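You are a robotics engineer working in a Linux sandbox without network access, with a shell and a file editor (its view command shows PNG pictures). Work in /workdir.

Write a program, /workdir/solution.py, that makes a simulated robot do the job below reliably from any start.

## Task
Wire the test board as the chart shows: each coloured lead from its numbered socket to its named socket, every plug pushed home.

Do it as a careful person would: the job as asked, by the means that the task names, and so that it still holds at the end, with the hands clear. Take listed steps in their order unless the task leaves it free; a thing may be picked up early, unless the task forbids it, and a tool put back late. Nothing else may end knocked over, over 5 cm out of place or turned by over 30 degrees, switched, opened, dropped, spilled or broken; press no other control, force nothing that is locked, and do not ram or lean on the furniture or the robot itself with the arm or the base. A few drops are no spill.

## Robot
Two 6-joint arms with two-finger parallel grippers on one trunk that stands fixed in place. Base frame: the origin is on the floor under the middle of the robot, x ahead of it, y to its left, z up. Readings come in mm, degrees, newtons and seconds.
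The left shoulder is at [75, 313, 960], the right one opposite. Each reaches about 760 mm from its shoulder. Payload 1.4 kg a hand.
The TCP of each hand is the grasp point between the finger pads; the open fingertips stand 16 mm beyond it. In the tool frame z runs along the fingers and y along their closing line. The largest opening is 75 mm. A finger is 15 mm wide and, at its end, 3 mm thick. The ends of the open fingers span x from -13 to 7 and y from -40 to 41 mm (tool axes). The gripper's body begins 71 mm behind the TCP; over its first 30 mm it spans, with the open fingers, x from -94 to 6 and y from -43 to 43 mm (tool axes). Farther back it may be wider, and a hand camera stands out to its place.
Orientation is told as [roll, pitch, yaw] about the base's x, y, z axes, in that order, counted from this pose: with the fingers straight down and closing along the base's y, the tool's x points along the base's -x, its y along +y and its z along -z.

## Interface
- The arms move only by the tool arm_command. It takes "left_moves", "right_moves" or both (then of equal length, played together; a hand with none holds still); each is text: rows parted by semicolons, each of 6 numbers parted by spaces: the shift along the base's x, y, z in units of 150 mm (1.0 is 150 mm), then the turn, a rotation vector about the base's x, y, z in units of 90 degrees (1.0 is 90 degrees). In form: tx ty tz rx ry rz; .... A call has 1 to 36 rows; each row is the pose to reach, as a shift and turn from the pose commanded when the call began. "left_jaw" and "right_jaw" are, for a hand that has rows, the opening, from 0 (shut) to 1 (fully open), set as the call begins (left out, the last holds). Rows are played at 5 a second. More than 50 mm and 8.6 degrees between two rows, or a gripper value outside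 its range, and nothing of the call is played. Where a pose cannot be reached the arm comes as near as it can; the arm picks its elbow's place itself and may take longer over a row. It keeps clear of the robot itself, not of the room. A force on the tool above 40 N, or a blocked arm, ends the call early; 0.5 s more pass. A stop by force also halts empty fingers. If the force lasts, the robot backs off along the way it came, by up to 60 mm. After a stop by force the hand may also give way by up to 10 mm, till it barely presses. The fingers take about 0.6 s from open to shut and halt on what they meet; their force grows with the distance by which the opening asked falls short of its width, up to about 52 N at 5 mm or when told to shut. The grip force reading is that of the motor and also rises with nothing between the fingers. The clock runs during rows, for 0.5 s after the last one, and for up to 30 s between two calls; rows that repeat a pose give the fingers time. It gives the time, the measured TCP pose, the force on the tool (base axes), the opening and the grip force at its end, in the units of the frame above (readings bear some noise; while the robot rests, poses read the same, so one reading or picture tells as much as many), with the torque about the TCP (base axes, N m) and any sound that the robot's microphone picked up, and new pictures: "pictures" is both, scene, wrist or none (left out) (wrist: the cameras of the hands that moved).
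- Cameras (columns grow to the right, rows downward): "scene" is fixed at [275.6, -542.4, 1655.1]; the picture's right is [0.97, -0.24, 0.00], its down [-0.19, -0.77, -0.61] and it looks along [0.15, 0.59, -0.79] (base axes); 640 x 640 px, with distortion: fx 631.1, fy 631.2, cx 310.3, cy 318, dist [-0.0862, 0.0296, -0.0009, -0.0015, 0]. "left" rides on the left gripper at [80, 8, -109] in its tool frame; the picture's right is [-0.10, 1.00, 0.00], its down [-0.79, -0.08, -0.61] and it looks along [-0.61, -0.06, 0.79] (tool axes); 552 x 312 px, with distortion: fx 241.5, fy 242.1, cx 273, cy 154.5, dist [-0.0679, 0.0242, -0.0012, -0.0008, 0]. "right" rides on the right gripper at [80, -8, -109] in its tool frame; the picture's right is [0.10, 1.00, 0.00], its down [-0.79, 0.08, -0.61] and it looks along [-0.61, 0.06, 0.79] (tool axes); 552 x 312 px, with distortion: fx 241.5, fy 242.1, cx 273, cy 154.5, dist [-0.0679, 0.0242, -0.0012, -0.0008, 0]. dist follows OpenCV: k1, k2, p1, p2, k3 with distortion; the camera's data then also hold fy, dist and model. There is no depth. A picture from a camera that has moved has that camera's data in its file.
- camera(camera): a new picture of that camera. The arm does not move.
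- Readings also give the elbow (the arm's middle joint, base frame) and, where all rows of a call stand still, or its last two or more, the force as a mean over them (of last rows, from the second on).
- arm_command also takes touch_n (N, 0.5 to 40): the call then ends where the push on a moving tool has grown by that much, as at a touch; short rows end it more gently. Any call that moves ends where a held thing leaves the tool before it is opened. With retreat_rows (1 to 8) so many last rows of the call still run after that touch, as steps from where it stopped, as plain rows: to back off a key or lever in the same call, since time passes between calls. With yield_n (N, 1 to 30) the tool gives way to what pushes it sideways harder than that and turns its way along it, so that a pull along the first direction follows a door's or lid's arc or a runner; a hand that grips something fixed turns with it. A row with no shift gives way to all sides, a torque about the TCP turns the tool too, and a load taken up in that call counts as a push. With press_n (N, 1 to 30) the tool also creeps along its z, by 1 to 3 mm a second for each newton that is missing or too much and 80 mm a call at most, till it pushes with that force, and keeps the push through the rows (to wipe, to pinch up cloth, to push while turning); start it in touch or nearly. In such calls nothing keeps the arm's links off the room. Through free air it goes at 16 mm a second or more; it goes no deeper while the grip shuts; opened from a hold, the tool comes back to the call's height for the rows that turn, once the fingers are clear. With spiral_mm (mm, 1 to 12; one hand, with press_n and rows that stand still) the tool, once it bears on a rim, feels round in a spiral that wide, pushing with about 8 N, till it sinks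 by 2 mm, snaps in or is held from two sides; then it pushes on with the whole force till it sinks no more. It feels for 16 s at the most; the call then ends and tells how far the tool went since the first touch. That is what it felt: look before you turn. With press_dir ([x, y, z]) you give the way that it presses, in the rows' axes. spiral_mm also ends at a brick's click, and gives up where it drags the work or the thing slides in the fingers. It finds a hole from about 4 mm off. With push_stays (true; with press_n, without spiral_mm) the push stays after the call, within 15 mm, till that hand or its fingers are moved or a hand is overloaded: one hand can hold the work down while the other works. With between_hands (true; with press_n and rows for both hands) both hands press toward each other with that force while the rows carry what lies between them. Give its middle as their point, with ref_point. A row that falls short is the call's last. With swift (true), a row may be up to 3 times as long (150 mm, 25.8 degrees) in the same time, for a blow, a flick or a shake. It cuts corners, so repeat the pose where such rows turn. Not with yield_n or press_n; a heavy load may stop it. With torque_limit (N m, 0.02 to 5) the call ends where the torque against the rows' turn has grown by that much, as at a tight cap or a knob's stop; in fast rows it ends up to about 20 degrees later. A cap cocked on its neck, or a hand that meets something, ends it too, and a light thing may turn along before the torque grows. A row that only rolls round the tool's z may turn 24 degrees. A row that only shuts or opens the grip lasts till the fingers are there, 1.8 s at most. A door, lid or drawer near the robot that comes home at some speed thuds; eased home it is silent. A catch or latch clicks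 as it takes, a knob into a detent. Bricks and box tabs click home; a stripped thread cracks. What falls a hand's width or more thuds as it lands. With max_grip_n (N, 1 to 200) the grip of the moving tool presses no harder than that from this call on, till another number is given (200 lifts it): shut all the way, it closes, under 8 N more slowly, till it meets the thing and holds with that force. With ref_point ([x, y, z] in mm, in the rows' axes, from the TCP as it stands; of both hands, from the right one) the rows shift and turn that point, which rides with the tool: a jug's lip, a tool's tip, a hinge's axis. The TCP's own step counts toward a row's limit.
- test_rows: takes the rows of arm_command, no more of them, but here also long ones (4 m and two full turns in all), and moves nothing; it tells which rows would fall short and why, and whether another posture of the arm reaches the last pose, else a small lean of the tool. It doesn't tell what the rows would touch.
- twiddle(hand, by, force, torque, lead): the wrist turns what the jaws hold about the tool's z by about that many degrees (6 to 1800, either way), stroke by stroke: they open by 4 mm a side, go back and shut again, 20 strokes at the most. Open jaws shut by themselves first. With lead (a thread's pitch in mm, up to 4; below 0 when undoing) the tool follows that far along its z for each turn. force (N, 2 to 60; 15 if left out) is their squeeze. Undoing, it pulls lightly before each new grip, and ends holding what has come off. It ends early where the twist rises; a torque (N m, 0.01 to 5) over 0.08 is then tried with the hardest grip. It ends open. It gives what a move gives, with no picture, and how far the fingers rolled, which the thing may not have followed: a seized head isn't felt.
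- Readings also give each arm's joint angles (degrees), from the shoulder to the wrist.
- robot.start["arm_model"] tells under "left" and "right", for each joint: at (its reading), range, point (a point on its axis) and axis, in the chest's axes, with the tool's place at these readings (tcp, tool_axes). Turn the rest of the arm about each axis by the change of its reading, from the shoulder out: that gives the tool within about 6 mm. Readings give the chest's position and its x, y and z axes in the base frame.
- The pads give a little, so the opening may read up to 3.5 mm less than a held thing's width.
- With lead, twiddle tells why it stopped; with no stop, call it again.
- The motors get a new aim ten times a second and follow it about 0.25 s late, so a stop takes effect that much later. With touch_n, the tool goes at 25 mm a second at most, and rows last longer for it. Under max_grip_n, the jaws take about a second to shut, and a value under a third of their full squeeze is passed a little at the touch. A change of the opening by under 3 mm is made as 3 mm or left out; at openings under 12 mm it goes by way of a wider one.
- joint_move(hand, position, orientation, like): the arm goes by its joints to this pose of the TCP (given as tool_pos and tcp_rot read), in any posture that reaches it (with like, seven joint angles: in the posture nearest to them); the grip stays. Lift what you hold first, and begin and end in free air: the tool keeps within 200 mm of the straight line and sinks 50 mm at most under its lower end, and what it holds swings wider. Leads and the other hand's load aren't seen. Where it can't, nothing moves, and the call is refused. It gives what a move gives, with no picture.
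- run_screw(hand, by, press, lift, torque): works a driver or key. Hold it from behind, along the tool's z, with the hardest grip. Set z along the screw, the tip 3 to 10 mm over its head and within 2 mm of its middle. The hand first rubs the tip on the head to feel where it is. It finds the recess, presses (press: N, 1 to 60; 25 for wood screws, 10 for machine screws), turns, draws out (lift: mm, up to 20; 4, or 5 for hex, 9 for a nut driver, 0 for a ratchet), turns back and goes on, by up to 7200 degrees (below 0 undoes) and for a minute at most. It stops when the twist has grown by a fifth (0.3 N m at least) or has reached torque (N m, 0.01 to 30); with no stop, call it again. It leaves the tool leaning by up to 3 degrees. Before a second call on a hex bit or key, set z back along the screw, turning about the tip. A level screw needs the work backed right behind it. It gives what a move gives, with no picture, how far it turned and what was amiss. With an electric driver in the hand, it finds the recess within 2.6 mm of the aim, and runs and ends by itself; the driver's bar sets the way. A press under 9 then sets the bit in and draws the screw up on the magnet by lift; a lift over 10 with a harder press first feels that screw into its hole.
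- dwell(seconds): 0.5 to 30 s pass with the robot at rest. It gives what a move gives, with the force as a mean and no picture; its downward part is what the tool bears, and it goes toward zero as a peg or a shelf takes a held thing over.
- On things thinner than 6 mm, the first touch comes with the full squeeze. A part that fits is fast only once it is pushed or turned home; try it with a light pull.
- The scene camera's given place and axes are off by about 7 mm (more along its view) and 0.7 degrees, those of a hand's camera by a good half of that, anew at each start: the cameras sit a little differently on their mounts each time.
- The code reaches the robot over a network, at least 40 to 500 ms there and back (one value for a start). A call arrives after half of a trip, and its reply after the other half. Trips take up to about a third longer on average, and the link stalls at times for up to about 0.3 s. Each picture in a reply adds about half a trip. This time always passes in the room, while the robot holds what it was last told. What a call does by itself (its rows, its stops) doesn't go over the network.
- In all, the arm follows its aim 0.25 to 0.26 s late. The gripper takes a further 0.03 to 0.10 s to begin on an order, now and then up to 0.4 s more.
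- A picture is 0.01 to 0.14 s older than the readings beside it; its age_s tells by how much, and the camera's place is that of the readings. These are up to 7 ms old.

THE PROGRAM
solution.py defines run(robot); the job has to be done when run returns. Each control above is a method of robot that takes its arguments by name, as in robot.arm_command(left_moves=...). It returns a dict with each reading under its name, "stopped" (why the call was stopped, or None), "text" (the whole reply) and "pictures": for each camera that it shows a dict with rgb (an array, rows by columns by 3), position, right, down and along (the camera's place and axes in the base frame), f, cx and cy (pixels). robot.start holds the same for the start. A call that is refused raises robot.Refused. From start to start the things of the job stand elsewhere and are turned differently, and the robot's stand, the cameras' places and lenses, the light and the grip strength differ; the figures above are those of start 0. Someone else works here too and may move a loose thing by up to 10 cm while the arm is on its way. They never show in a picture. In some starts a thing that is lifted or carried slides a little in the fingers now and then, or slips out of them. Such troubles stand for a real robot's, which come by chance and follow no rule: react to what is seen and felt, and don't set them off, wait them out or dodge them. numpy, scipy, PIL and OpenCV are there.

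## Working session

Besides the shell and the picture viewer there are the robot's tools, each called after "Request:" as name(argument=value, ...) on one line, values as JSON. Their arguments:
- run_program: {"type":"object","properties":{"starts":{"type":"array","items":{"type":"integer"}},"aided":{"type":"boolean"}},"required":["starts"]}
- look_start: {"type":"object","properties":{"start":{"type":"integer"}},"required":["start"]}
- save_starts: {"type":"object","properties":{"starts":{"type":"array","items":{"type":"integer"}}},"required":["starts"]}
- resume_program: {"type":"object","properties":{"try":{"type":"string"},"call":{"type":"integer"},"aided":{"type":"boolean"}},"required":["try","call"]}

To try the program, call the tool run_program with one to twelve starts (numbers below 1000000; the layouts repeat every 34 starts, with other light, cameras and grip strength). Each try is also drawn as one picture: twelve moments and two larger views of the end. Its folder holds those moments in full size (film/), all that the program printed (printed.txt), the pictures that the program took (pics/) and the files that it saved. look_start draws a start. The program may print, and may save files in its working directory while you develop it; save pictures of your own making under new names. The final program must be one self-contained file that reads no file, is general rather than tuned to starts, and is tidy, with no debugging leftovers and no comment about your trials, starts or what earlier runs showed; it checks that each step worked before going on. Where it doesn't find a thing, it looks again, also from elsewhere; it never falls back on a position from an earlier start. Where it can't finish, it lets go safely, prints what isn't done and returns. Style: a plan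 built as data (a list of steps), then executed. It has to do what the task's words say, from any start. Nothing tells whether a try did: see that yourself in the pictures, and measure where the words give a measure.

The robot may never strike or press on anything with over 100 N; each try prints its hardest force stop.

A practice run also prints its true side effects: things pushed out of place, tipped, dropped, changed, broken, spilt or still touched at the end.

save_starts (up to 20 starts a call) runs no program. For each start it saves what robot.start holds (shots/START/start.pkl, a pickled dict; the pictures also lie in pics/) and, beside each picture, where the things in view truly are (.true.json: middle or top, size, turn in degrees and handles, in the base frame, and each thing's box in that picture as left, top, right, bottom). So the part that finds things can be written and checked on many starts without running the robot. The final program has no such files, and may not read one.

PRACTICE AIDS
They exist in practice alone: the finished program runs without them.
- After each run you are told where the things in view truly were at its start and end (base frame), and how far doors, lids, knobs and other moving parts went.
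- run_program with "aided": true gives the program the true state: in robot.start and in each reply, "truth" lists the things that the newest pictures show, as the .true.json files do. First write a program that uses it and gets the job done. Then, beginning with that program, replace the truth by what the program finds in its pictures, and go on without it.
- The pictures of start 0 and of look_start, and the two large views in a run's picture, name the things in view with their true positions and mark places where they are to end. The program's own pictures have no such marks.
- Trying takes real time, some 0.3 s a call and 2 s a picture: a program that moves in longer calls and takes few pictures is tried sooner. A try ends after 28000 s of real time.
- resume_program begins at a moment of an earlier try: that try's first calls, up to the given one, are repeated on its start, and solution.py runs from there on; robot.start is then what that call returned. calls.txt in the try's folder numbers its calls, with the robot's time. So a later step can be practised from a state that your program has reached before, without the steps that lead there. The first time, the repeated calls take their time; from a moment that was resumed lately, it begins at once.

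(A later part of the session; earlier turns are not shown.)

```bash
cd /workdir; cat src/f_job.py
```

```text
# ---------------------------------------------------------------- the job's state

BOARD_BOX = ((WOOD[0, 0], WOOD[0, 1], -15.0), (WOOD[1, 0], WOOD[1, 1], 55.0))
TETHER = 205.0  # how far apart the two ends of a lead may be held without pulling
BODY_WIDTHS, CABLE_WIDTHS = (12.0, 21.0), (0.6, 5.5)


class Job:
    """The bench as it was found, and how far the lead in hand has got."""

    def __init__(self, arms):
        self.arms = arms
        self.board = self.chart = self.leads = None
        self.views = []  # pictures of the table
        self.grips = {}  # for each hand that holds the lead: "rough", "cable", "body" or "upright"
        self.tails = {}  # for each such hand: the way that the cable leaves it, in the tool's frame
        self.held = None  # where the plug sits in the plugging hand
        self.seated = set()

    def set_board(self, board):
        self.board = board
        self.arms.boxes["board"] = (board, *BOARD_BOX)

    def set_chart(self, chart):
        self.chart = chart
        self.arms.boxes["chart"] = (chart, *CHART_CARD)

    def board_in(self, view):
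        """The board as a picture shows it, which takes out what is left of that arm's errors."""
        seen, support = fit_board(view, self.board, 2.5)
        if support < 60:
            raise Failed("the board is not where it was")
        return seen

    def holds(self, hand):
        low, high = CABLE_WIDTHS if self.grips.get(hand) == "cable" else BODY_WIDTHS
        return hand in self.grips and low < self.arms.width(hand) < high

    def check_grips(self):
        for hand in self.grips:
            if not self.holds(hand):
                raise Failed(f"the lead has slipped out of the {hand} hand")

    def move(self, goals, **options):
        if not self.arms.move(goals, **options):
            raise Failed("a move was stopped")
        self.check_grips()

    def let_go(self, hand, width=40.0):
        self.grips.pop(hand, None)
        self.arms.arm[hand].hanging = 0.0
        self.arms.grip(hand, width)


def backed(pose, by):
    return shifted(pose, -by * pose.R[:, 2])


def turned(pose, angle, about):
    """A pose swung about the vertical through a point."""
    return Pose(about + rz(angle) @ (pose.p - about), rz(angle) @ pose.R)


def facing(hand, point, turn, tilt, roll=0.0):
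    """A tool pose at a point, its fingers turned by turn from straight away from the shoulder, toward the other arm."""
    return Pose(np.array(point, float), pointing(heading(point - shoulder(hand)) - SIDE[hand] * turn, tilt) @ rz(roll))


# ---------------------------------------------------------------- picking a lead off the table

def table_view(job, hand, target, distance):
    view = look_down(job.arms, hand, np.r_[target[:2], TABLE_Z], distance)
    return without_fixtures(job, view)


def without_fixtures(job, view):
    view.cover_box(job.board, BOARD_BOX[0], np.r_[BOARD_BOX[1][:2], 20])
    view.cover_box(job.chart, CHART_CARD[0], np.r_[0, CHART_CARD[1][1:]])
    return view


def scan_table(job):
    """Takes pictures of the table on both sides of the board."""
    job.views = []
    for hand in HANDS:
        for x in (-130, 20, 170):
            job.views.append(table_view(job, hand, place(job.board, [x, SIDE[hand] * 250, 0]), 300))
        job.arms.travel({hand: HOME[hand]})


def table_grasps(hand, plug):
    """Ways to take a lying plug by its body, the best first; fingers that point along the plug let the cable hang free."""
    middle, tip = place(plug, PLUG_MIDDLE), heading(plug.R[:, 2])
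    ways = itertools.product((0, 180), (0, 12, -12, 24, -24, 35, -35, 42, -42), (25, 15, 33, 5, 40, 46))
    for flip, skew, tilt in sorted(ways, key=lambda way: way[0] / 4 + abs(way[1]) + abs(way[2] - 25) / 2):
        R = pointing(tip + flip + skew, tilt)
        low = (R @ [4.5, 0, 16])[2]
        p = middle - R @ [-1, 0, 11]
        yield Pose(np.r_[p[:2], middle[2] - 4.5 - low], R)


def plan_pick(job, plugs):
    """The hand, its pose above the plug and its pose on the plug."""
    middle = place(plugs[0], PLUG_MIDDLE)
    hand = "left" if middle[1] > job.board.p[1] else "right"
    grasps = (grasp for row in zip(*(table_grasps(hand, plug) for plug in plugs)) for grasp in row)
    on, above = job.arms.best(([{hand: grasp}, {hand: shifted(backed(grasp, 45), 25 * UP)}] for grasp in grasps),
                              enough=16, table=20, board=15)
    return hand, above[hand], on[hand]


def pick_up(job, lead):
    arms = job.arms
    found = [plug for view in job.views for plug in lying_plugs(view, lead.colour, place(job.board, [30, 0, 0]), (330, 480))]
    if not found:
        raise Failed(f"the {lead.colour} lead was not found")
    hand, above, on = plan_pick(job, [plug.pose for plug in sorted(found, key=lambda plug: -plug.support)[:4]])
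    arms.grip(hand, 34.0, rows=1)
    arms.travel({hand: above})
    near = lying_plugs(without_fixtures(job, arms.look(hand)), lead.colour, on.p, (60, 60))
    if not near:
        raise Failed(f"the {lead.colour} lead is not where it was seen")
    plug = min((plug.pose for plug in near), key=lambda pose: dist(place(pose, PLUG_MIDDLE), on.p))
    hand, above, on = plan_pick(job, [plug])
    job.move({hand: shifted(on, 18 * UP)}, step=25, rest=2)
    arms.settle(hand, shifted(on, 18 * UP), 1.5, 2)
    job.move({hand: shifted(arms.aim(hand), -18 * UP)}, step=10, rest=2)
    arms.settle(hand, on, 1.5, 1)
    arms.grip(hand, 0.0, 30, 6)
    job.grips[hand], job.tails[hand] = "rough", -plug.R[:, 2] @ on.R
    job.check_grips()
    job.move({hand: shifted(backed(on, 30), 50 * UP)}, step=15)
    job.move(*arms.best([{hand: facing(hand, np.r_[on.p[:2] + part * (shoulder(hand) - on.p)[:2], 1090.0], 0, tilt)}]
                        for part in (0, 0.1, 0.2, -0.2, 0.3) for tilt in (45, 60, 75)), step=25)
    arms.arm[hand].hanging = DANGLE["rough"]


# ---------------------------------------------------------------- taking a hanging end

DANGLE = {"rough": 345.0, "body": 300.0, "cable": 240.0}  # from the fingers down to the plug at the lead's other end
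STAGE_Z = 1290.0
STUB, STUB_GRIP = np.array([0.0, 0.0, -58.0]), np.array([-3.0, 0.0, 4.0])  # the cable above a plug, and its place in the fingers
NECK, NECK_GRIP = np.array([0.0, 0.0, -18.0]), np.array([-3.0, 0.0, 10.0])  # likewise for the plug's body
HANDOVER_TURN = 110.0  # between the two hands when one gives a plug to the other


def stage(job):
    """Where the lead is hung from: between the arms, high over the front of the board."""
    return np.array([np.clip(job.board.p[0] - 30, 370, 420), np.clip(job.board.p[1], -30, 30), STAGE_Z])


def askew(hand, pose):
    """A figure for how far a hand is turned from pointing a little toward the other arm."""
    return (wrap(heading(pose.R[:, 2]) - heading(pose.p - shoulder(hand)) + SIDE[hand] * 15) / 10) ** 2


def hanging_grasps(hand, plug, part):
    """Tool poses that take a hanging plug by its body, or by the cable above it, each with a figure for how awkward it is."""
    for flip in (0, 180):
        if part == "body":
            for slant in (70, 80, 60, 90):
                grasp = compose(Pose(place(plug, NECK), plug.R @ rz(flip)), inverse(held_at(slant, NECK_GRIP)))
                yield grasp, abs(slant - 70)
        else:
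            for more in (0, 12, -12):
                R = plug.R @ rz(flip + SIDE[hand] * (HANDOVER_TURN + more))
                yield compose(Pose(place(plug, STUB), R), inverse(held_at(78, STUB_GRIP))), abs(more)


def view_hanging(job, hand, middle, yaws, back):
    """A picture of a place in the air along one of these headings, and that heading."""
    poses = (Pose(middle - R @ [-3, 0, back], R) for tilt in (70, 80, 58) for yaw in yaws for R in [pointing(yaw, tilt)])
    goal = job.arms.best([{hand: pose}] for pose in poses)[0]
    job.arms.travel(goal, step=30)
    job.check_grips()
    return job.arms.look(hand), heading(goal[hand].R[:, 2])


def find_hanging(job, hand, colour, middle, half, yaw):
    """Finds a hanging plug from two sides; the hand ends facing it about along yaw."""
    turns = -SIDE[hand] * np.array([35, -35, 25, -25, 50, -50])
    for attempt in range(3):
        first, heading_of_first = view_hanging(job, hand, middle, yaw + np.roll(turns, -attempt), 60 + half)
        plug = hanging_plug([first], colour, middle, half)
        if plug:
            near = place(plug.pose, PLUG_MIDDLE)
            yaws = [yaw + turn for turn in (0, 10, -10, 20, -20, 35, -35) if abs(wrap(yaw + turn - heading_of_first)) > 20]
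            plug = hanging_plug([first, view_hanging(job, hand, near, yaws, 65)[0]], colour, near, 25)
        if plug:
            return plug.pose
        half += 20
    raise Failed("the hanging plug was not found")


def catch(job, hand, colour, part, middle, half, yaw=None):
    """Takes the end that hangs from the other hand, which turns it the right way first."""
    arms, giver = job.arms, OTHER[hand]
    arms.grip(hand, 40.0, rows=1)
    yaw = heading(middle - shoulder(hand)) if yaw is None else yaw
    for _ in range(4):
        plug = find_hanging(job, hand, colour, middle, half, yaw)
        top, hanging = arms.aim(giver), arms.arm[giver].hanging
        options = []
        for swing in range(-120, 121, 10):
            for grasp, cost in hanging_grasps(hand, turned(plug, swing, top.p), part):
                lifted = turned(top, swing, top.p)
                options.append((cost + askew(hand, grasp) + askew(giver, lifted) + abs(swing) / 4 + 25 * (swing != 0), lifted, grasp))
        arms.arm[giver].hanging = 0.0
        poses = arms.best(([{giver: lifted, hand: backed(grasp, by)} for by in (0, 60)]
                           for _, lifted, grasp in sorted(options, key=lambda option: option[0])), hands=12)[0]
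        arms.arm[giver].hanging = hanging
        swing = np.degrees(rotvec(poses[giver].R @ top.R.T)[2])
        if abs(swing) < 1:
            break
        middle, half = place(turned(plug, swing, top.p), PLUG_MIDDLE), 30
        yaw = heading(poses[hand].R[:, 2])
        arms.travel({giver: poses[giver], hand: backed(poses[hand], 90)}, step=25)
    else:
        raise Failed("the hanging plug would not turn the right way")
    grasp = poses[hand]
    arms.travel({hand: backed(grasp, 60)}, step=30)
    arms.arm[giver].hanging = 0.0
    job.move({hand: backed(grasp, 28)}, step=20, rest=3)
    view = arms.look(hand)
    spread = spread_of([4, 4, 0.5], 4, sight_axes(view, plug.p))
    closer = fit_plug([view], [shifted(plug, view.pose.R @ [a, b, 0]) for a in (-3, 0, 3) for b in (-3, 0, 3)], spread)
    if closer.support > 20:
        grasp, plug = compose(compose(closer.pose, inverse(plug)), grasp), closer.pose
    job.move({hand: shifted(grasp, arms.aim(hand).p - arms.pose(hand).p)}, step=10, rest=2)
    arms.settle(hand, grasp, 1.0, 2)
    if part == "body":
        arms.grip(hand, 0.0, 2, 12)
        seen = compose(inverse(arms.pose(hand)), plug)
        job.held = held_at(slant_of(seen), seen.p * [1, 0, 1])
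    else:
        arms.grip(hand, 0.0, 30, 8)
    job.grips[hand], job.tails[hand] = part, -plug.R[:, 2] @ grasp.R
    job.check_grips()


def easy_on_cable(job, hand, points, toward, rolls):
    """Poses of a hand at any of these points, first those in which its cable leaves straight for toward."""
    options = []
    for (point, cost), turn, tilt, roll in itertools.product(points, (0, 20, -20, -40, -60), (80, 95, 65, 45), rolls):
        pose = facing(hand, point, turn, tilt, roll)
        bend = np.degrees(np.arccos(np.clip(pose.R @ job.tails[hand] @ unit(toward - point), -1, 1)))
        options.append((cost + bend + abs(turn) / 5 + abs(roll) / 8, pose))
    return [pose for _, pose in sorted(options, key=lambda option: option[0])]


def hang_lead(job, holder):
    """Lets the lead hang from one hand; the other lets go of its end without kinking the cable. Gives where that hangs."""
    arms, other, top, grip = job.arms, OTHER[holder], stage(job), job.grips[holder]
    ups = easy_on_cable(job, holder, [(top, 0)], top - 300 * UP, (0,) if grip == "cable" else (0, 45, -45, 80, -80))
    up = arms.best([{holder: turned(pose, swing, top), other: HOME[other]} for swing in (0, 30, -30)] for pose in ups)[0][holder]
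    if other in job.grips:
        points = [(top + [x, SIDE[other] * y, -drop], (150 - drop) / 6) for x in (0, 60) for y, drop in ((110, 150), (150, 110), (180, 60))]
        low = arms.best([{other: pose, holder: up}]
                        for pose in easy_on_cable(job, other, points, top + 30 * UP, (0, 50, -50, 80, -80, 105, -105)))[0][other]
        level = {hand: Pose(top + [0, SIDE[hand] * 90, -130], between(hand, arms.aim(hand), goal, 0.5, True).R)
                 for hand, goal in ((holder, up), (other, low))}
        if arms.margin(level) > CLEAR:
            arms.travel(level, tether=300, step=30)
        arms.travel({holder: up, other: low}, tether=240, step=30)
        job.check_grips()
        job.let_go(other, 50)
        job.move({other: backed(low, 40)}, step=25)
        arms.wait(8.0)
    else:
        arms.travel({holder: up}, step=30)
    arms.arm[holder].hanging = DANGLE[grip]
    job.check_grips()
    return top - DANGLE[grip] * UP


def share_ends(job, lead, hand):
    """Gets one plug's body into the plugging hand and the cable by the other plug into the other hand."""
    wanted = {hand: "body", OTHER[hand]: "cable"}
    while job.grips != wanted:
        holder = max(job.grips, key=lambda side: job.grips[side] == wanted[side])
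        catch(job, OTHER[holder], lead.colour, wanted[OTHER[holder]], hang_lead(job, holder), 70)


def hand_over(job, lead, hand):
    """The plugging hand takes the second plug from the other one."""
    arms, giver = job.arms, OTHER[hand]
    anchor = mouth(lead.named) - BOOT_END * UP
    points = [np.array([x, anchor[1] + SIDE[giver] * y, z]) for z in (200, 175) for x in (-30, 0, -60, 40) for y in (40, 0, 80, 120, 160)]
    options = []
    for point, turn in itertools.product([point for point in points if dist(point, anchor) < TETHER + 5], (15, 0, 30, -15)):
        pose = facing(giver, place(job.board, point), turn, 78)
        grasp = Pose(pose.p - 40 * UP, pointing(heading(pose.R[:, 2]) + SIDE[giver] * HANDOVER_TURN, 70))
        options.append([{giver: pose, hand: backed(grasp, by)} for by in (100, 0)])
    poses = arms.best(options, hands=20)[0]
    arms.travel({hand: backed(poses[hand], 40)}, board=40)
    arms.travel({giver: poses[giver]}, step=25)
    arms.arm[giver].hanging = 70.0
    catch(job, hand, lead.colour, "body", poses[giver].p - 46 * UP, 30, heading(poses[hand].R[:, 2]))
    job.let_go(giver)
    job.move({giver: backed(arms.aim(giver), 70)}, step=20)
    arms.travel({giver: HOME[giver]})


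# ---------------------------------------------------------------- plugging in

UPRIGHT = np.array([[0.0, 1.0, 0.0], [1.0, 0.0, 0.0], [0.0, 0.0, -1.0]])  # a seated plug's axes in the board's frame
SLANT = 35.0  # between the fingers and the plug as it goes in
TIP_LENGTH = TIP_END[2]


def pressing(hand, pose, force):
    """The aim that makes the soft joints put this force on the fingertips without giving way."""
    q = joints(hand, pose)[0]
    tool, axes, places = forward(hand, q)
    torque = (axes * np.cross(place(tool, [-6, 0, 12]) - places, force)).sum(1) / 1000
    return forward(hand, q + np.degrees(torque / JOINT_STIFFNESS))[0]


def tool_for(board, tip, held):
    """The tool pose that has the held plug upright, the end of its tip at this point of the board."""
    return compose(compose(board, Pose(tip + TIP_LENGTH * UP, UPRIGHT)), inverse(held))


def carry(job, hand, poses):
    """Takes the plugging hand to the first of its poses; the other, if it holds the lead, stays within reach of them all."""
    arms, helper, goals = job.arms, OTHER[hand], {hand: poses[0]}
    if helper in job.grips:
        middle = np.mean([pose.p for pose in poses], 0)
        points = [np.r_[middle[:2] + [x, SIDE[helper] * y], BOARD_Z + z]
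                  for z in (195, 175, 150) for y in (100, 120, 145) for x in (-30, 0, -60, 25)]
        goals[helper] = arms.best(([{helper: facing(helper, point, turn, tilt), hand: pose} for pose in poses]
                                   for point in points if max(dist(point, pose.p) for pose in poses) < TETHER
                                   for tilt in (78, 65) for turn in (20, 40, 0)), board=100)[0][helper]
    arms.travel(goals, tether=TETHER + 30 if helper in job.grips else np.inf, step=25, board=30)
    job.check_grips()


def watch(job, hand, **doubts):
    """Looks at the held plug and at the board; gives the board, and the eye's place in the board's frame."""
    view = job.arms.look(hand)
    board = job.board_in(view)
    plug = held_plug(view, job.arms.pose(hand), job.held, **doubts)
    if plug.support < 15:
        raise Failed("the plug is not where it was in the fingers")
    job.held = plug.pose
    return board, (view.pose.p - board.p) @ board.R


def on_board(job, hand, board):
    return compose(inverse(board), compose(job.arms.pose(hand), job.held))


def slid(plug, eye, point, axis, level):
    """The plug's pose moved along the line of sight until a point of it has this level along an axis."""
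    at = place(plug, point)
    return shifted(plug, (at - eye) * (level - at[axis]) / (at - eye)[axis])


def set_upright(job, lead, hand):
    """Turns the lightly held plug in the fingers, against the back of the socket bar, until it can go in."""
    arms, lane, R = job.arms, mouth(lead.numbered)[1], pointing(0, SLANT)

    def tool(board, lean, x=0.0, z=0.0):
        """The tool pose at which a plug that leans so much touches the bar."""
        pivot = place(job.held, [0, 0, (NECK_GRIP - job.held.p) @ job.held.R[:, 2]])
        lever, c, s = dist(pivot, job.held.p), np.cos(np.radians(lean)), np.sin(np.radians(lean))
        out = max(TIP[1, 1] * c + (lever + TIP[1, 2]) * s, BODY[1, 1] * c + lever * s)
        return compose(board, Pose(np.array([BAR[1, 0] + out + x, lane, 6.5 + (lever + TIP_LENGTH) * c + z]) - R @ pivot, R))

    lean = slant_of(job.held) - SLANT
    carry(job, hand, [tool(job.board, lean, 9, 55), tool(job.board, lean, 9), tool(job.board, 0)])
    board, _ = watch(job, hand, slant=12.0, depth=1.0)
    lean = slant_of(job.held) - SLANT
    job.move({hand: tool(board, lean, 9)}, step=15, rest=2)
    arms.settle(hand, tool(board, lean, 9), 1.0, 2)
    bias = compose(inverse(arms.pose(hand)), arms.aim(hand))
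    path = [tool(board, lean, x) for x in (4, 0, -3)] + [tool(board, angle, -6) for angle in np.linspace(lean, 0, 8)]
    arms.play({hand: [compose(pose, bias) for pose in path + path[-1:] * 3]})
    pivot = place(job.held, [0, 0, (NECK_GRIP - job.held.p) @ job.held.R[:, 2]])
    for _ in range(8):
        job.check_grips()
        short = (arms.pose(hand).p - tool(board, 0).p) @ board.R[:, 0]
        slant = min(SLANT + np.degrees(short / dist(pivot, job.held.p)), slant_of(job.held))
        job.held = held_at(slant, pivot + dist(pivot, job.held.p) * ry(slant) @ UP)
        board, eye = watch(job, hand, slant=10.0, depth=1.0)
        lean = slant_of(job.held) - SLANT
        if lean < 4:
            break
        job.move({hand: shifted(arms.aim(hand), -np.clip(0.45 * lean, 1.5, 6) * board.R[:, 0])}, step=8, rest=3)
    else:
        raise Failed("the plug would not turn in the fingers")
    touching = slid(on_board(job, hand, board), eye, [0, -BODY[1, 1], -2], 0, BAR[1, 0])
    job.held = compose(inverse(arms.pose(hand)), compose(board, touching))
    arms.grip(hand, 0.0, 200, 6)
    job.grips[hand] = "upright"
    job.move({hand: tool(board, 0, 5)}, step=10)
    job.move({hand: tool(board, 0, 8, 45)}, step=15)


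def plug_in(job, hand, socket):
    """Finds the socket's opening with the tip, pushes the plug home and lets go of it."""
    arms, hole = job.arms, mouth(socket)
    carry(job, hand, [tool_for(job.board, hole + z * UP, job.held) for z in (25, -TIP_LENGTH)])
    board, _ = watch(job, hand)
    for miss in (0.0, 1.8, -1.8, 3.6, -3.6, 5.4, -5.4):
        aside = np.array([miss, 0, 0])
        job.move({hand: tool_for(board, hole + aside + 7 * UP, job.held)}, step=10, rest=2)
        arms.settle(hand, tool_for(board, hole + aside + 5 * UP, job.held), 0.6, 2)
        board, _ = watch(job, hand)
        for height in (3.0, 1.5):
            goal = tool_for(board, hole + aside + height * UP, job.held)
            job.move({hand: shifted(arms.aim(hand), goal.p - arms.pose(hand).p)}, rest=2)
        aim = shifted(arms.aim(hand), (goal.p - arms.pose(hand).p) * [1, 1, 0] - 7 * UP)
        job.move({hand: aim}, step=8, rest=2)
        job.move({hand: pressing(hand, aim, -4 * UP)}, step=10, rest=3)
        board, eye = watch(job, hand)
        depth = SOCKET_Z - place(slid(on_board(job, hand, board), eye, TIP_LENGTH * UP, 0, hole[0]), TIP_LENGTH * UP)[2]
        log('DEPTH', miss, depth, 'tool', (goal.p - arms.pose(hand).p), 'tip', place(on_board(job, hand, board), TIP_LENGTH * UP) - hole)
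        if depth > 2.0:
            break
    else:
        raise Failed("the plug did not find its socket")
    aim = shifted(aim, -5 * UP)
    for force in (10, 15, 19, 23, 27, 31, 35):
        job.move({hand: pressing(hand, aim, -force * UP)}, step=15, rest=3)
        if "snap" in arms.readings["text"]:
            break
    else:
        raise Failed("the plug did not snap home")
    job.move({hand: pressing(hand, arms.pose(hand), -3 * UP)}, step=20, rest=2)
    job.let_go(hand, 28.0)
    job.seated.add(socket)
    job.move({hand: backed(arms.aim(hand), 60)}, step=15)
```

```bash
cd /workdir; cat src/a_base.py src/b_fit.py
```

```text
"""Wires the test board as its chart shows.

Lengths are in mm, angles in degrees, forces in N, all in the robot's base frame unless told.
"""
import itertools
from collections import namedtuple

import cv2
import numpy as np
from scipy.optimize import least_squares, linear_sum_assignment
from scipy.spatial.transform import Rotation

HANDS = ("left", "right")
SIDE = {"left": 1, "right": -1}
OTHER = {"left": "right", "right": "left"}
UP = np.array([0.0, 0.0, 1.0])
TABLE_Z = 740.0

Pose = namedtuple("Pose", "p R")


class Failed(Exception):
    """A step did not do what it should."""


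# ---------------------------------------------------------------- geometry

def unit(v):
    v = np.asarray(v, float)
    return v / np.maximum(np.linalg.norm(v, axis=-1, keepdims=True), 1e-9)


def dist(a, b=0.0):
    return np.linalg.norm(np.asarray(a, float) - b, axis=-1)


def wrap(angle, period=360.0):
    return (angle + period / 2) % period - period / 2


def heading(v):
    return np.degrees(np.arctan2(v[1], v[0]))


def rx(a):
    c, s = np.cos(np.radians(a)), np.sin(np.radians(a))
    return np.array([[1, 0, 0], [0, c, -s], [0, s, c]])


def ry(a):
    c, s = np.cos(np.radians(a)), np.sin(np.radians(a))
    return np.array([[c, 0, s], [0, 1, 0], [-s, 0, c]])


def rz(a):
    c, s = np.cos(np.radians(a)), np.sin(np.radians(a))
    return np.array([[c, -s, 0], [s, c, 0], [0, 0, 1]])


def rotvec(R):
    return Rotation.from_matrix(R).as_rotvec()


def rotmat(v):
    return Rotation.from_rotvec(v).as_matrix()


def angle_of(R):
    return np.degrees(np.arccos(np.clip((np.trace(R) - 1) / 2, -1, 1)))


def place(pose, points):
    """Points given in the frame of a pose, in the outer frame."""
    return pose.p + np.asarray(points, float) @ pose.R.T


def compose(a, b):
    return Pose(a.p + a.R @ b.p, a.R @ b.R)


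def inverse(a):
    return Pose(-a.R.T @ a.p, a.R.T)


def shifted(pose, by):
    return Pose(pose.p + by, pose.R)


DOWN = np.diag([-1.0, 1.0, -1.0])


def pointing(yaw, tilt):
    """Tool axes with the fingers raised by tilt from straight down toward yaw, camera below."""
    return rz(yaw) @ ry(-tilt) @ DOWN


# ---------------------------------------------------------------- the arms

JOINT_RANGE = np.array([[-148, 173], [-88, 118], [14, 175], [-88, 88], [2, 178], [-118, 118]], float)
JOINT_STIFFNESS = np.array([200.0, 400.0, 200.0, 15.0, 15.0, 15.0])  # N m per radian
UPPER_ARM, FOREARM, WRIST_DROP = 264.0, np.array([245.0, 0.0, 60.0]), 74.0
WRIST_TO_TCP = np.array([44.0, 0.0, 166.3])


def shoulder(hand):
    return np.array([60.0, 300.0 * SIDE[hand], 960.0])


def forward(hand, q):
    """The tool's pose, and each joint's axis and place, at joint angles q."""
    s = SIDE[hand]
    swing = rz(-s * q[0])
    p2 = shoulder(hand) + 20 * swing[:, 0]
    p3 = p2 + UPPER_ARM * (swing @ ry(q[1]))[:, 2]
    p4 = p3 + swing @ ry(q[1] + q[2] - 90) @ FOREARM
    r4 = swing @ ry(q[1] + q[2] + q[3] - 180)
    wrist = p4 - WRIST_DROP * r4[:, 2]
    r5 = r4 @ rx(s * (q[4] - 90))
    R = r5 @ rz(s * q[5]) @ DOWN
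    axes = np.array([-s * UP, swing[:, 1], swing[:, 1], swing[:, 1], s * r4[:, 0], s * r5[:, 2]])
    return Pose(wrist + R @ WRIST_TO_TCP, R), axes, np.array([shoulder(hand), p2, p3, p4, wrist, wrist])


def joints(hand, pose):
    """Joint angles for a tool pose, and a number above 0 if it is too far away."""
    s = SIDE[hand]
    d = pose.p - pose.R @ WRIST_TO_TCP - shoulder(hand)
    azimuth = heading(d)
    m = rz(-azimuth) @ pose.R @ DOWN
    pitch = -np.arctan2(m[0, 2], m[2, 2])
    lean, roll = np.degrees([-np.arcsin(np.clip(m[1, 2], -1, 1)), np.arctan2(m[1, 0], m[1, 1])])
    r = np.hypot(d[0], d[1]) - 20 - WRIST_DROP * np.sin(pitch)
    z = d[2] + WRIST_DROP * np.cos(pitch)
    fore = dist(FOREARM)
    cosine = (r * r + z * z - UPPER_ARM ** 2 - fore ** 2) / (2 * UPPER_ARM * fore)
    bend = np.arccos(np.clip(cosine, -1, 1))
    q2 = np.degrees(np.arctan2(r, z) - np.arctan2(fore * np.sin(bend), UPPER_ARM + fore * np.cos(bend)))
    q3 = np.degrees(bend + np.arctan2(FOREARM[2], FOREARM[0]))
    q = np.array([-s * azimuth, q2, q3, 180 - np.degrees(pitch) - q2 - q3, 90 + s * lean, s * roll])
    return q, max(cosine - 1, 0.0)


# ---------------------------------------------------------------- pictures

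class View:
    """One picture with its camera."""

    def __init__(self, picture, pose, white=None):
        self.pose, self.white = pose, white
        self.rgb = np.asarray(picture["rgb"], np.float32)
        self.focal = np.array([picture["f"], picture.get("fy", picture["f"])], float)
        self.centre = np.array([picture["cx"], picture["cy"]], float)
        self.dist = np.asarray(picture.get("dist", np.zeros(5)), float)
        self.covered = np.zeros(self.rgb.shape[:2], np.uint8)

    def pixels(self, points):
        """Where points show; those behind or far beside the camera land outside the picture."""
        c = (np.asarray(points, float) - self.pose.p) @ self.pose.R
        depth = np.maximum(c[..., 2], 1e-3)
        x, y = np.clip(c[..., 0] / depth, -2, 2), np.clip(c[..., 1] / depth, -2, 2)
        k1, k2, p1, p2, k3 = self.dist
        r2 = x * x + y * y
        gain = 1 + r2 * (k1 + r2 * (k2 + r2 * k3))
        u = x * gain + 2 * p1 * x * y + p2 * (r2 + 2 * x * x)
        v = y * gain + p1 * (r2 + 2 * y * y) + 2 * p2 * x * y
        return np.stack([u, v], -1) * self.focal + self.centre

    def rays(self, pixels):
        pixels = np.asarray(pixels, float)
        K = np.array([[self.focal[0], 0, self.centre[0]], [0, self.focal[1], self.centre[1]], [0, 0, 1]])
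        flat = cv2.undistortPoints(pixels.reshape(-1, 1, 2), K, self.dist)[:, 0]
        return unit(np.c_[flat, np.ones(len(flat))] @ self.pose.R.T).reshape(pixels.shape[:-1] + (3,))

    def inside(self, pixels, margin=0.0):
        size = np.array(self.rgb.shape[1::-1])
        return ((pixels >= margin) & (pixels <= size - 1 - margin)).all(-1)

    def cover(self, corners):
        """Leaves out the part of the picture that a solid with these corners covers."""
        cv2.fillConvexPoly(self.covered, cv2.convexHull(self.pixels(corners).round().astype(np.int32)), 1)

    def cover_box(self, frame, low, high):
        corners = place(frame, np.stack(np.meshgrid(*np.linspace(low, high, 7).T), -1).reshape(-1, 3))
        near = self.inside(self.pixels(corners), -100)
        if near.any():
            self.cover(corners[near])

    def shows(self, pixels):
        return self.inside(pixels, 1) & (self.sample(pixels, self.covered) == 0)

    def sample(self, pixels, image=None):
        image = self.rgb if image is None else image
        flat = np.asarray(pixels, np.float32).reshape(-1, 2)
        grid = np.zeros((len(flat) // 1024 + 1, 1024, 2), np.float32)
        grid.reshape(-1, 2)[:len(flat)] = flat
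        values = cv2.remap(image, grid, None, cv2.INTER_LINEAR, borderMode=cv2.BORDER_REPLICATE)
        return values.reshape((-1,) + image.shape[2:])[:len(flat)].reshape(pixels.shape[:-1] + image.shape[2:])


# ---------------------------------------------------------------- fitting models to edges

Edges = namedtuple("Edges", "points along weight bright")


def box_hides(eye, points, low, high):
    """Whether a box lies between the eye and the points (all in the box's frame)."""
    way = eye - points
    way = np.where(np.abs(way) < 1e-6, 1e-6, way)
    a, b = (np.asarray(low) - points) / way, (np.asarray(high) - points) / way
    enter, leave = np.minimum(a, b).max(-1), np.maximum(a, b).min(-1)
    return (leave > np.maximum(enter, 0)) & (enter < 1)


def trace_edges(view, points, along, reach, bright=None):
    """Seeks the picture's edge across each model edge.

    Gives the offset in pixels, its strength, the strength right on the model's edge, and how
    the offset follows a move of the point. With bright (a step toward the brighter side), only
    edges of that sense count.
    """
    at = view.pixels(points)
    tangent = unit(view.pixels(points + 0.3 * along) - at)
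    normal = tangent[..., ::-1] * [1, -1]
    slope = np.stack([((view.pixels(points + 0.3 * axis) - at) * normal).sum(-1) / 0.3 for axis in np.eye(3)], -1)
    pace = max(0.5, reach / 8)
    count = int(np.ceil(reach / pace)) + 1
    offsets = np.arange(-count, count + 1) * pace
    line = at[..., None, :] + normal[..., None, :] * offsets[:, None]
    colour = sum(view.sample(line + k * tangent[..., None, :]) for k in (-1.2, 0.0, 1.2)) / 3
    change = colour[..., 2:, :] - colour[..., :-2, :]
    strength = np.sqrt((change ** 2).sum(-1))
    if bright is not None:
        sense = np.sign((slope * bright).sum(-1))[..., None]
        strength = strength * (change.sum(-1) * sense >= 0)
    offsets = offsets[1:-1]
    best = (np.sqrt(strength) * (1 - 0.4 * (offsets / offsets[-1]) ** 2)).argmax(-1).clip(1, len(offsets) - 2)
    before, peak, after = (np.take_along_axis(strength, best[..., None] + k, -1)[..., 0] for k in (-1, 0, 1))
    offset = offsets[best] + pace * np.clip(0.5 * (before - after) / np.minimum(before - 2 * peak + after, -1e-3), -1, 1)
    seen = view.inside(at, 2)
    return offset, peak * seen, strength[..., count - 1] * seen, slope


def fit_poses(views, p, R, model, prior, spread, reaches):
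    """Refines many poses of a model at once.

    model(eye) gives the edges that show from eye, in the model's frame. The poses are drawn
    toward prior, whose spread is a 6 by 6 matrix (mm and radians). Gives places, axes and
    each pose's support in the pictures.
    """
    precision = np.linalg.inv(spread)
    for reach in reaches:
        away = np.c_[p - prior.p, rotvec(R @ np.swapaxes(prior.R, -1, -2))]
        normal, pull = np.tile(precision, (len(p), 1, 1)), -away @ precision
        support = -0.5 * np.einsum("hi,ij,hj->h", away, precision, away)
        for view in views:
            edges = model(np.einsum("hji,hj->hi", R, view.pose.p - p))
            turned = [None if v is None else v @ np.swapaxes(R, 1, 2) for v in (edges.points, edges.along, edges.bright)]
            points = turned[0] + p[:, None]
            offset, strength, on_edge, slope = trace_edges(view, points, turned[1], reach, turned[2])
            weight = edges.weight * (view.sample(view.pixels(points), view.covered) == 0)
            support += (weight * (np.log1p(on_edge / 6) - 0.6)).sum(1)
            scale = max(0.4, reach / 3)
            weight = weight * strength ** 2 / (strength ** 2 + 64) / (scale ** 2 + offset ** 2)
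            jacobian = np.concatenate([slope, np.cross(turned[0], slope)], -1)
            normal += np.einsum("hn,hni,hnj->hij", weight, jacobian, jacobian)
            pull += np.einsum("hn,hni->hi", weight * offset, jacobian)
        step = np.linalg.solve(normal, pull[..., None])[..., 0]
        p, R = p + step[:, :3], rotmat(step[:, 3:]) @ R
    return p, R, support


def spread_of(mm, degrees, axes=np.eye(3)):
    """The spread of a pose, from standard deviations along and about the given axes."""
    frame = np.kron(np.eye(2), axes)
    return frame @ np.diag(np.r_[np.ones(3) * mm, np.radians(np.ones(3) * degrees)] ** 2) @ frame.T


# ---------------------------------------------------------------- the hand in its own camera
# Points on the open finger at +y, in the tool's frame.

FINGER_OUTSIDE = np.array([(4.5, 40.9, 14.5), (4.5, 45.3, -9.5), (4.5, 62.0, -50.0)])
FINGER_INSIDE = np.array([(-8.5, 37.5, 11.5), (-15.5, 37.5, 0.5), (-26.5, 37.5, -14.5), (-40.5, 37.5, -36.5)])
FINGER_END = np.array([4.5, 39.2, 15.8])
OPEN = 75.0


def hand_mask(view, tool, width):
    """The pixels that the camera's own gripper covers."""
    tip = np.r_[FINGER_OUTSIDE[:2], FINGER_INSIDE[:2], [FINGER_END, (4.5, 37.5, 15.8)]]
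    root = np.r_[FINGER_OUTSIDE[1:], FINGER_INSIDE[1:], [(4.5, 63, -70), (-58, 37.5, -55)]]
    parts = [(part - [0, (OPEN - width) / 2, 0]) * [1, s, 1] for part in (tip, root) for s in (1, -1)]
    parts.append(np.array(list(itertools.product((4.5,), (-20 - width * 0.6, 20 + width * 0.6), (-60, -125)))))
    mask = np.zeros(view.rgb.shape[:2], np.uint8)
    for part in parts:
        cv2.fillConvexPoly(mask, cv2.convexHull(view.pixels(place(tool, part)).round().astype(np.int32)), 1)
    return cv2.dilate(mask, np.ones((3, 3), np.uint8))


def fit_mount(pictures, mount):
    """The camera's true pose on its tool, from the outline of the open fingers."""
    rows = []
    for s in (1, -1):
        for line, out in ((FINGER_OUTSIDE * [1, s, 1], s), (FINGER_INSIDE * [1, s, 1], -s)):
            rows += [np.r_[a + t * (b - a), unit(b - a), 0, out, 0]
                     for a, b in zip(line, line[1:]) for t in np.linspace(0.15, 0.85, 6)]
        rows += [np.r_[FINGER_END * [1, s, 1], 0, 1, 0, UP]] * 4
    points, along, bright = np.split(np.array(rows), 3, axis=1)
    starts = mount.p + np.array(list(itertools.product((-5.0, 0.0, 5.0), repeat=3)))
    p, R, support = fit_poses([View(picture, mount) for picture in pictures], starts, np.tile(np.eye(3), (27, 1, 1)),
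                              lambda eye: Edges(points - mount.p, along, np.ones((len(eye), len(points))), bright),
                              Pose(mount.p, np.eye(3)), spread_of(4, 0.2), (8, 6, 4, 3, 2, 1.5, 1.5))
    best = support.argmax()
    return compose(inverse(Pose(p[best] - R[best] @ mount.p, R[best])), mount)


# ---------------------------------------------------------------- the board
# Its frame: origin on the wood under the middle of the numbered row, x toward the named row, y along the rows.

SOCKETS = 8
PITCH, NAMED_X, SOCKET_Z, BOARD_Z = 42.0, 95.0, 22.0, TABLE_Z + 15
BAR = np.array([[-14.0, -167.0, 0.0], [14.0, 167.0, SOCKET_Z]])
BLOCK = np.array([[-12.0, -13.0, 0.0], [12.0, 13.0, SOCKET_Z]])
WOOD = np.array([[-54.0, -179.0], [163.0, 179.0]])
NUMBER_LABEL = np.array([[-41.0, -15.0], [-19.0, 15.0]])
NAME_LABEL = np.array([[57.0, -20.0], [73.0, 20.0]])
HOLE = np.array([[-4.35, -6.0], [4.35, 6.0]])

Socket = namedtuple("Socket", "named index")


def mouth(socket):
    """The middle of a socket's opening, in the board's frame."""
    return np.array([NAMED_X * socket.named, ((SOCKETS - 1) / 2 - socket.index) * PITCH, SOCKET_Z])


def board_edges():
    rows = []

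    def outline(corners, z, inside_bright, sides, count):
        (x0, y0), (x1, y1) = corners[0][:2], corners[1][:2]
        for t in (np.arange(count) + 0.7) / (count + 0.4):
            x, y = x0 + t * (x1 - x0), y0 + t * (y1 - y0)
            for side, point, inward in (("f", (x0, y), (1, 0)), ("b", (x1, y), (-1, 0)),
                                        ("r", (x, y0), (0, 1)), ("l", (x, y1), (0, -1))):
                if side in sides:
                    rows.append([*point, z, inward[1], inward[0], 0, *np.multiply(inward, inside_bright), 0])

    for index in range(SOCKETS):
        near, far = mouth(Socket(False, index))[:2], mouth(Socket(True, index))[:2]
        outline(NUMBER_LABEL + near, 0, 1, "fbrl", 4)
        outline(NAME_LABEL + near, 0, 1, "fb", 4)
        outline(HOLE + far, SOCKET_Z, -1, "fbrl", 3)
        outline(BLOCK[:, :2] + far, SOCKET_Z, 1, "brl", 3)
    outline(BAR, 0, -1, "f", 24)
    outline(BAR, SOCKET_Z, -1, "b", 24)
    outline(BAR, SOCKET_Z, -1, "rl", 4)
    return np.split(np.array(rows, float), 3, axis=1)


BOARD_EDGES = board_edges()


def board_model(eye):
    points, along, bright = BOARD_EDGES
    boxes = [BAR] + [BLOCK + mouth(Socket(True, index)) * [1, 1, 0] for index in range(SOCKETS)]
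    hidden = np.any([box_hides(eye[:, None], points, low + 0.6, high - 0.6) for low, high in boxes], 0)
    return Edges(points, along, 1.0 - hidden, bright)


def fit_board(view, guess, doubt=4.0):
    """The board as this picture shows it, from a guess good to about doubt, and its support."""
    steps = (-1.5, 0, 1.5)
    starts = guess.p + doubt * np.array(list(itertools.product(steps, steps, (0,))))
    p, R, support = fit_poses([view], starts, np.tile(guess.R, (len(starts), 1, 1)), board_model, guess,
                              spread_of(2 * doubt, doubt / 2), (7, 6, 5, 4, 3, 2, 1.5, 1.5))
    best = support.argmax()
    return Pose(p[best], R[best]), support[best]


def seek_board(view):
    """Finds the board anywhere on the table, by its blue bar and white labels on brown wood.

    The camera may look some degrees off its readings, so several leans of it are tried.
    """
    warmth = np.log((view.rgb[..., 0] + 8) / (view.rgb[..., 2] + 8))
    warmth = np.clip(warmth - np.median(warmth[view.covered == 0]), -0.5, 0.5) * (view.covered == 0)
    cell, half = 4.0, np.array([112.0, 200.0])
    around = np.stack(np.mgrid[-half[0]:half[0]:cell, -half[1]:half[1]:cell], -1)
    kernels = {}
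    for yaw in range(-18, 19, 3):
        x, y = np.moveaxis(around @ rz(yaw)[:2, :2], -1, 0)
        on_wood = (x > WOOD[0, 0]) & (np.abs(y) < WOOD[1, 1])
        label = (x > NUMBER_LABEL[0, 0]) & (x < NUMBER_LABEL[1, 0]) & (np.abs(wrap(y - PITCH / 2, PITCH)) < NUMBER_LABEL[1, 1])
        label |= (x > NAME_LABEL[0, 0]) & (x < NAME_LABEL[1, 0])
        low = on_wood * ((x < BAR[0, 0] - 2) | ((x > 42) & (x < 80))) - 2.0 * label * (np.abs(y) < 168)
        kernels[yaw] = (low.astype(np.float32), -np.float32((np.abs(x) < BAR[1, 0]) & (np.abs(y) < BAR[1, 1])))
    ground = np.stack(np.mgrid[120:780:cell, -480:600:cell], -1)
    found = []
    for a, b in itertools.product(range(-8, 9, 4), repeat=2):
        lean = Pose(view.pose.p - rx(a) @ ry(b) @ view.pose.p, rx(a) @ ry(b))
        flats = []
        for z in (BOARD_Z, BOARD_Z + SOCKET_Z):
            pixels = view.pixels(place(lean, np.dstack([ground, np.full(ground.shape[:2], z)])))
            flats.append(np.float32(view.sample(pixels, np.float32(warmth)) * view.inside(pixels)))
        for yaw, pair in kernels.items():
            score = sum(cv2.matchTemplate(flat, kernel, cv2.TM_CCORR) for flat, kernel in zip(flats, pair))
            i, j = np.unravel_index(score.argmax(), score.shape)
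            found.append((score[i, j], compose(lean, Pose(np.r_[ground[i, j] + half, BOARD_Z], rz(yaw)))))
    found.sort(key=lambda item: -item[0])
    best = max((fit_board(view, guess, 6.0) for _, guess in found[:6]), key=lambda item: item[1])[0]
    return max((fit_board(view, shifted(best, k * PITCH * best.R[:, 1])) for k in range(-3, 4)), key=lambda item: item[1])


# ---------------------------------------------------------------- the plug
# Its frame: origin in the middle of the body's shoulder, z toward the tip, x along the body's wider side.

BODY = np.array([[-8.0, -7.0, -24.0], [8.0, 7.0, 0.0]])
TIP = np.array([[-5.25, -3.75, 0.0], [5.25, 3.75, 8.5]])
TIP_END = np.array([3.6, 2.9, 10.0])
ROUNDING, BOOT_END, BOOT_RADII = 1.2, -33.0, (4.5, 2.9)


def plug_edges():
    """Rows of point, direction, the normals of the two faces that meet there, and the rounding."""
    rows = []

    def edge(a, b, first, second, count, radius=0.0):
        first, second = unit(first), unit(second)
        for t in (np.arange(count) + 0.8) / (count + 0.6):
            rows.append(np.r_[a + t * (b - a) - radius * (first + second), unit(b - a), first, second, radius])

    for sx, sy in itertools.product((1, -1), repeat=2):
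        for (low, high), count, radius in ((BODY, 6, ROUNDING), (TIP, 3, 0.0)):
            corner = high * [sx, sy, 0]
            edge(corner + UP * low[2], corner + UP * high[2], (sx, 0, 0), (0, sy, 0), count, radius)
    for axis, sign in itertools.product((0, 1), (1, -1)):
        out, across = sign * np.eye(3)[axis], np.eye(3)[1 - axis]
        for half, z, first, second, radius in ((BODY[1], BODY[0, 2], out, -UP, ROUNDING), (BODY[1], 0, out, UP, ROUNDING),
                                               (TIP[1], 0, out, out, 0.0), (TIP[1], TIP[1, 2], out, out + UP, 0.0),
                                               (TIP_END, TIP_END[2], out + UP, UP, 0.0)):
            middle, span = out * half[axis] + UP * z, across * half[1 - axis]
            edge(middle - span, middle + span, first, second, 4 if radius else 3, radius)
    return np.split(np.array(rows), [3, 6, 9, 12], axis=1)


PLUG_EDGES = plug_edges()


def plug_model(eye):
    points, along, first, second, radius = PLUG_EDGES
    way = unit(eye[:, None] - points)
    facing = np.stack([(way * first).sum(-1), (way * second).sum(-1)])
    front, outline = facing.max(0), facing.min(0) < 0
    weight = np.clip(front / 0.1, 0, 1) * np.where(outline | (first == second).all(1), 1.0, 0.4)
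    grazing = unit(np.cross(way, along))
    grazing *= np.sign((grazing * (first + second)).sum(-1, keepdims=True))
    points = points + radius * np.where(outline[..., None], grazing, unit(first + second))
    sideways, toward = unit(np.cross(eye, UP))[:, None], unit(eye * [1, 1, 0])[:, None]
    t, sign = np.array([0.25, 0.55, 0.85] * 2)[:, None], np.repeat([1, -1], 3)[:, None]
    slant = sideways * sign * (BOOT_RADII[1] - BOOT_RADII[0]) + UP * (BOOT_END - BODY[0, 2])
    boot = sideways * sign * BOOT_RADII[0] + UP * BODY[0, 2] + t * slant
    points = np.concatenate([points, boot, toward * BOOT_RADII[1] + UP * BOOT_END], 1)
    along = np.concatenate([np.broadcast_to(along, way.shape), unit(slant), sideways], 1)
    weight = np.c_[weight, np.ones((len(eye), len(t))), np.full(len(eye), 2.0)]
    for (low, high), margin in ((BODY, 0.7), (TIP, 0.3)):
        weight = weight * ~box_hides(eye[:, None], points, low + margin, high - margin)
    return Edges(points, along, weight, None)
```

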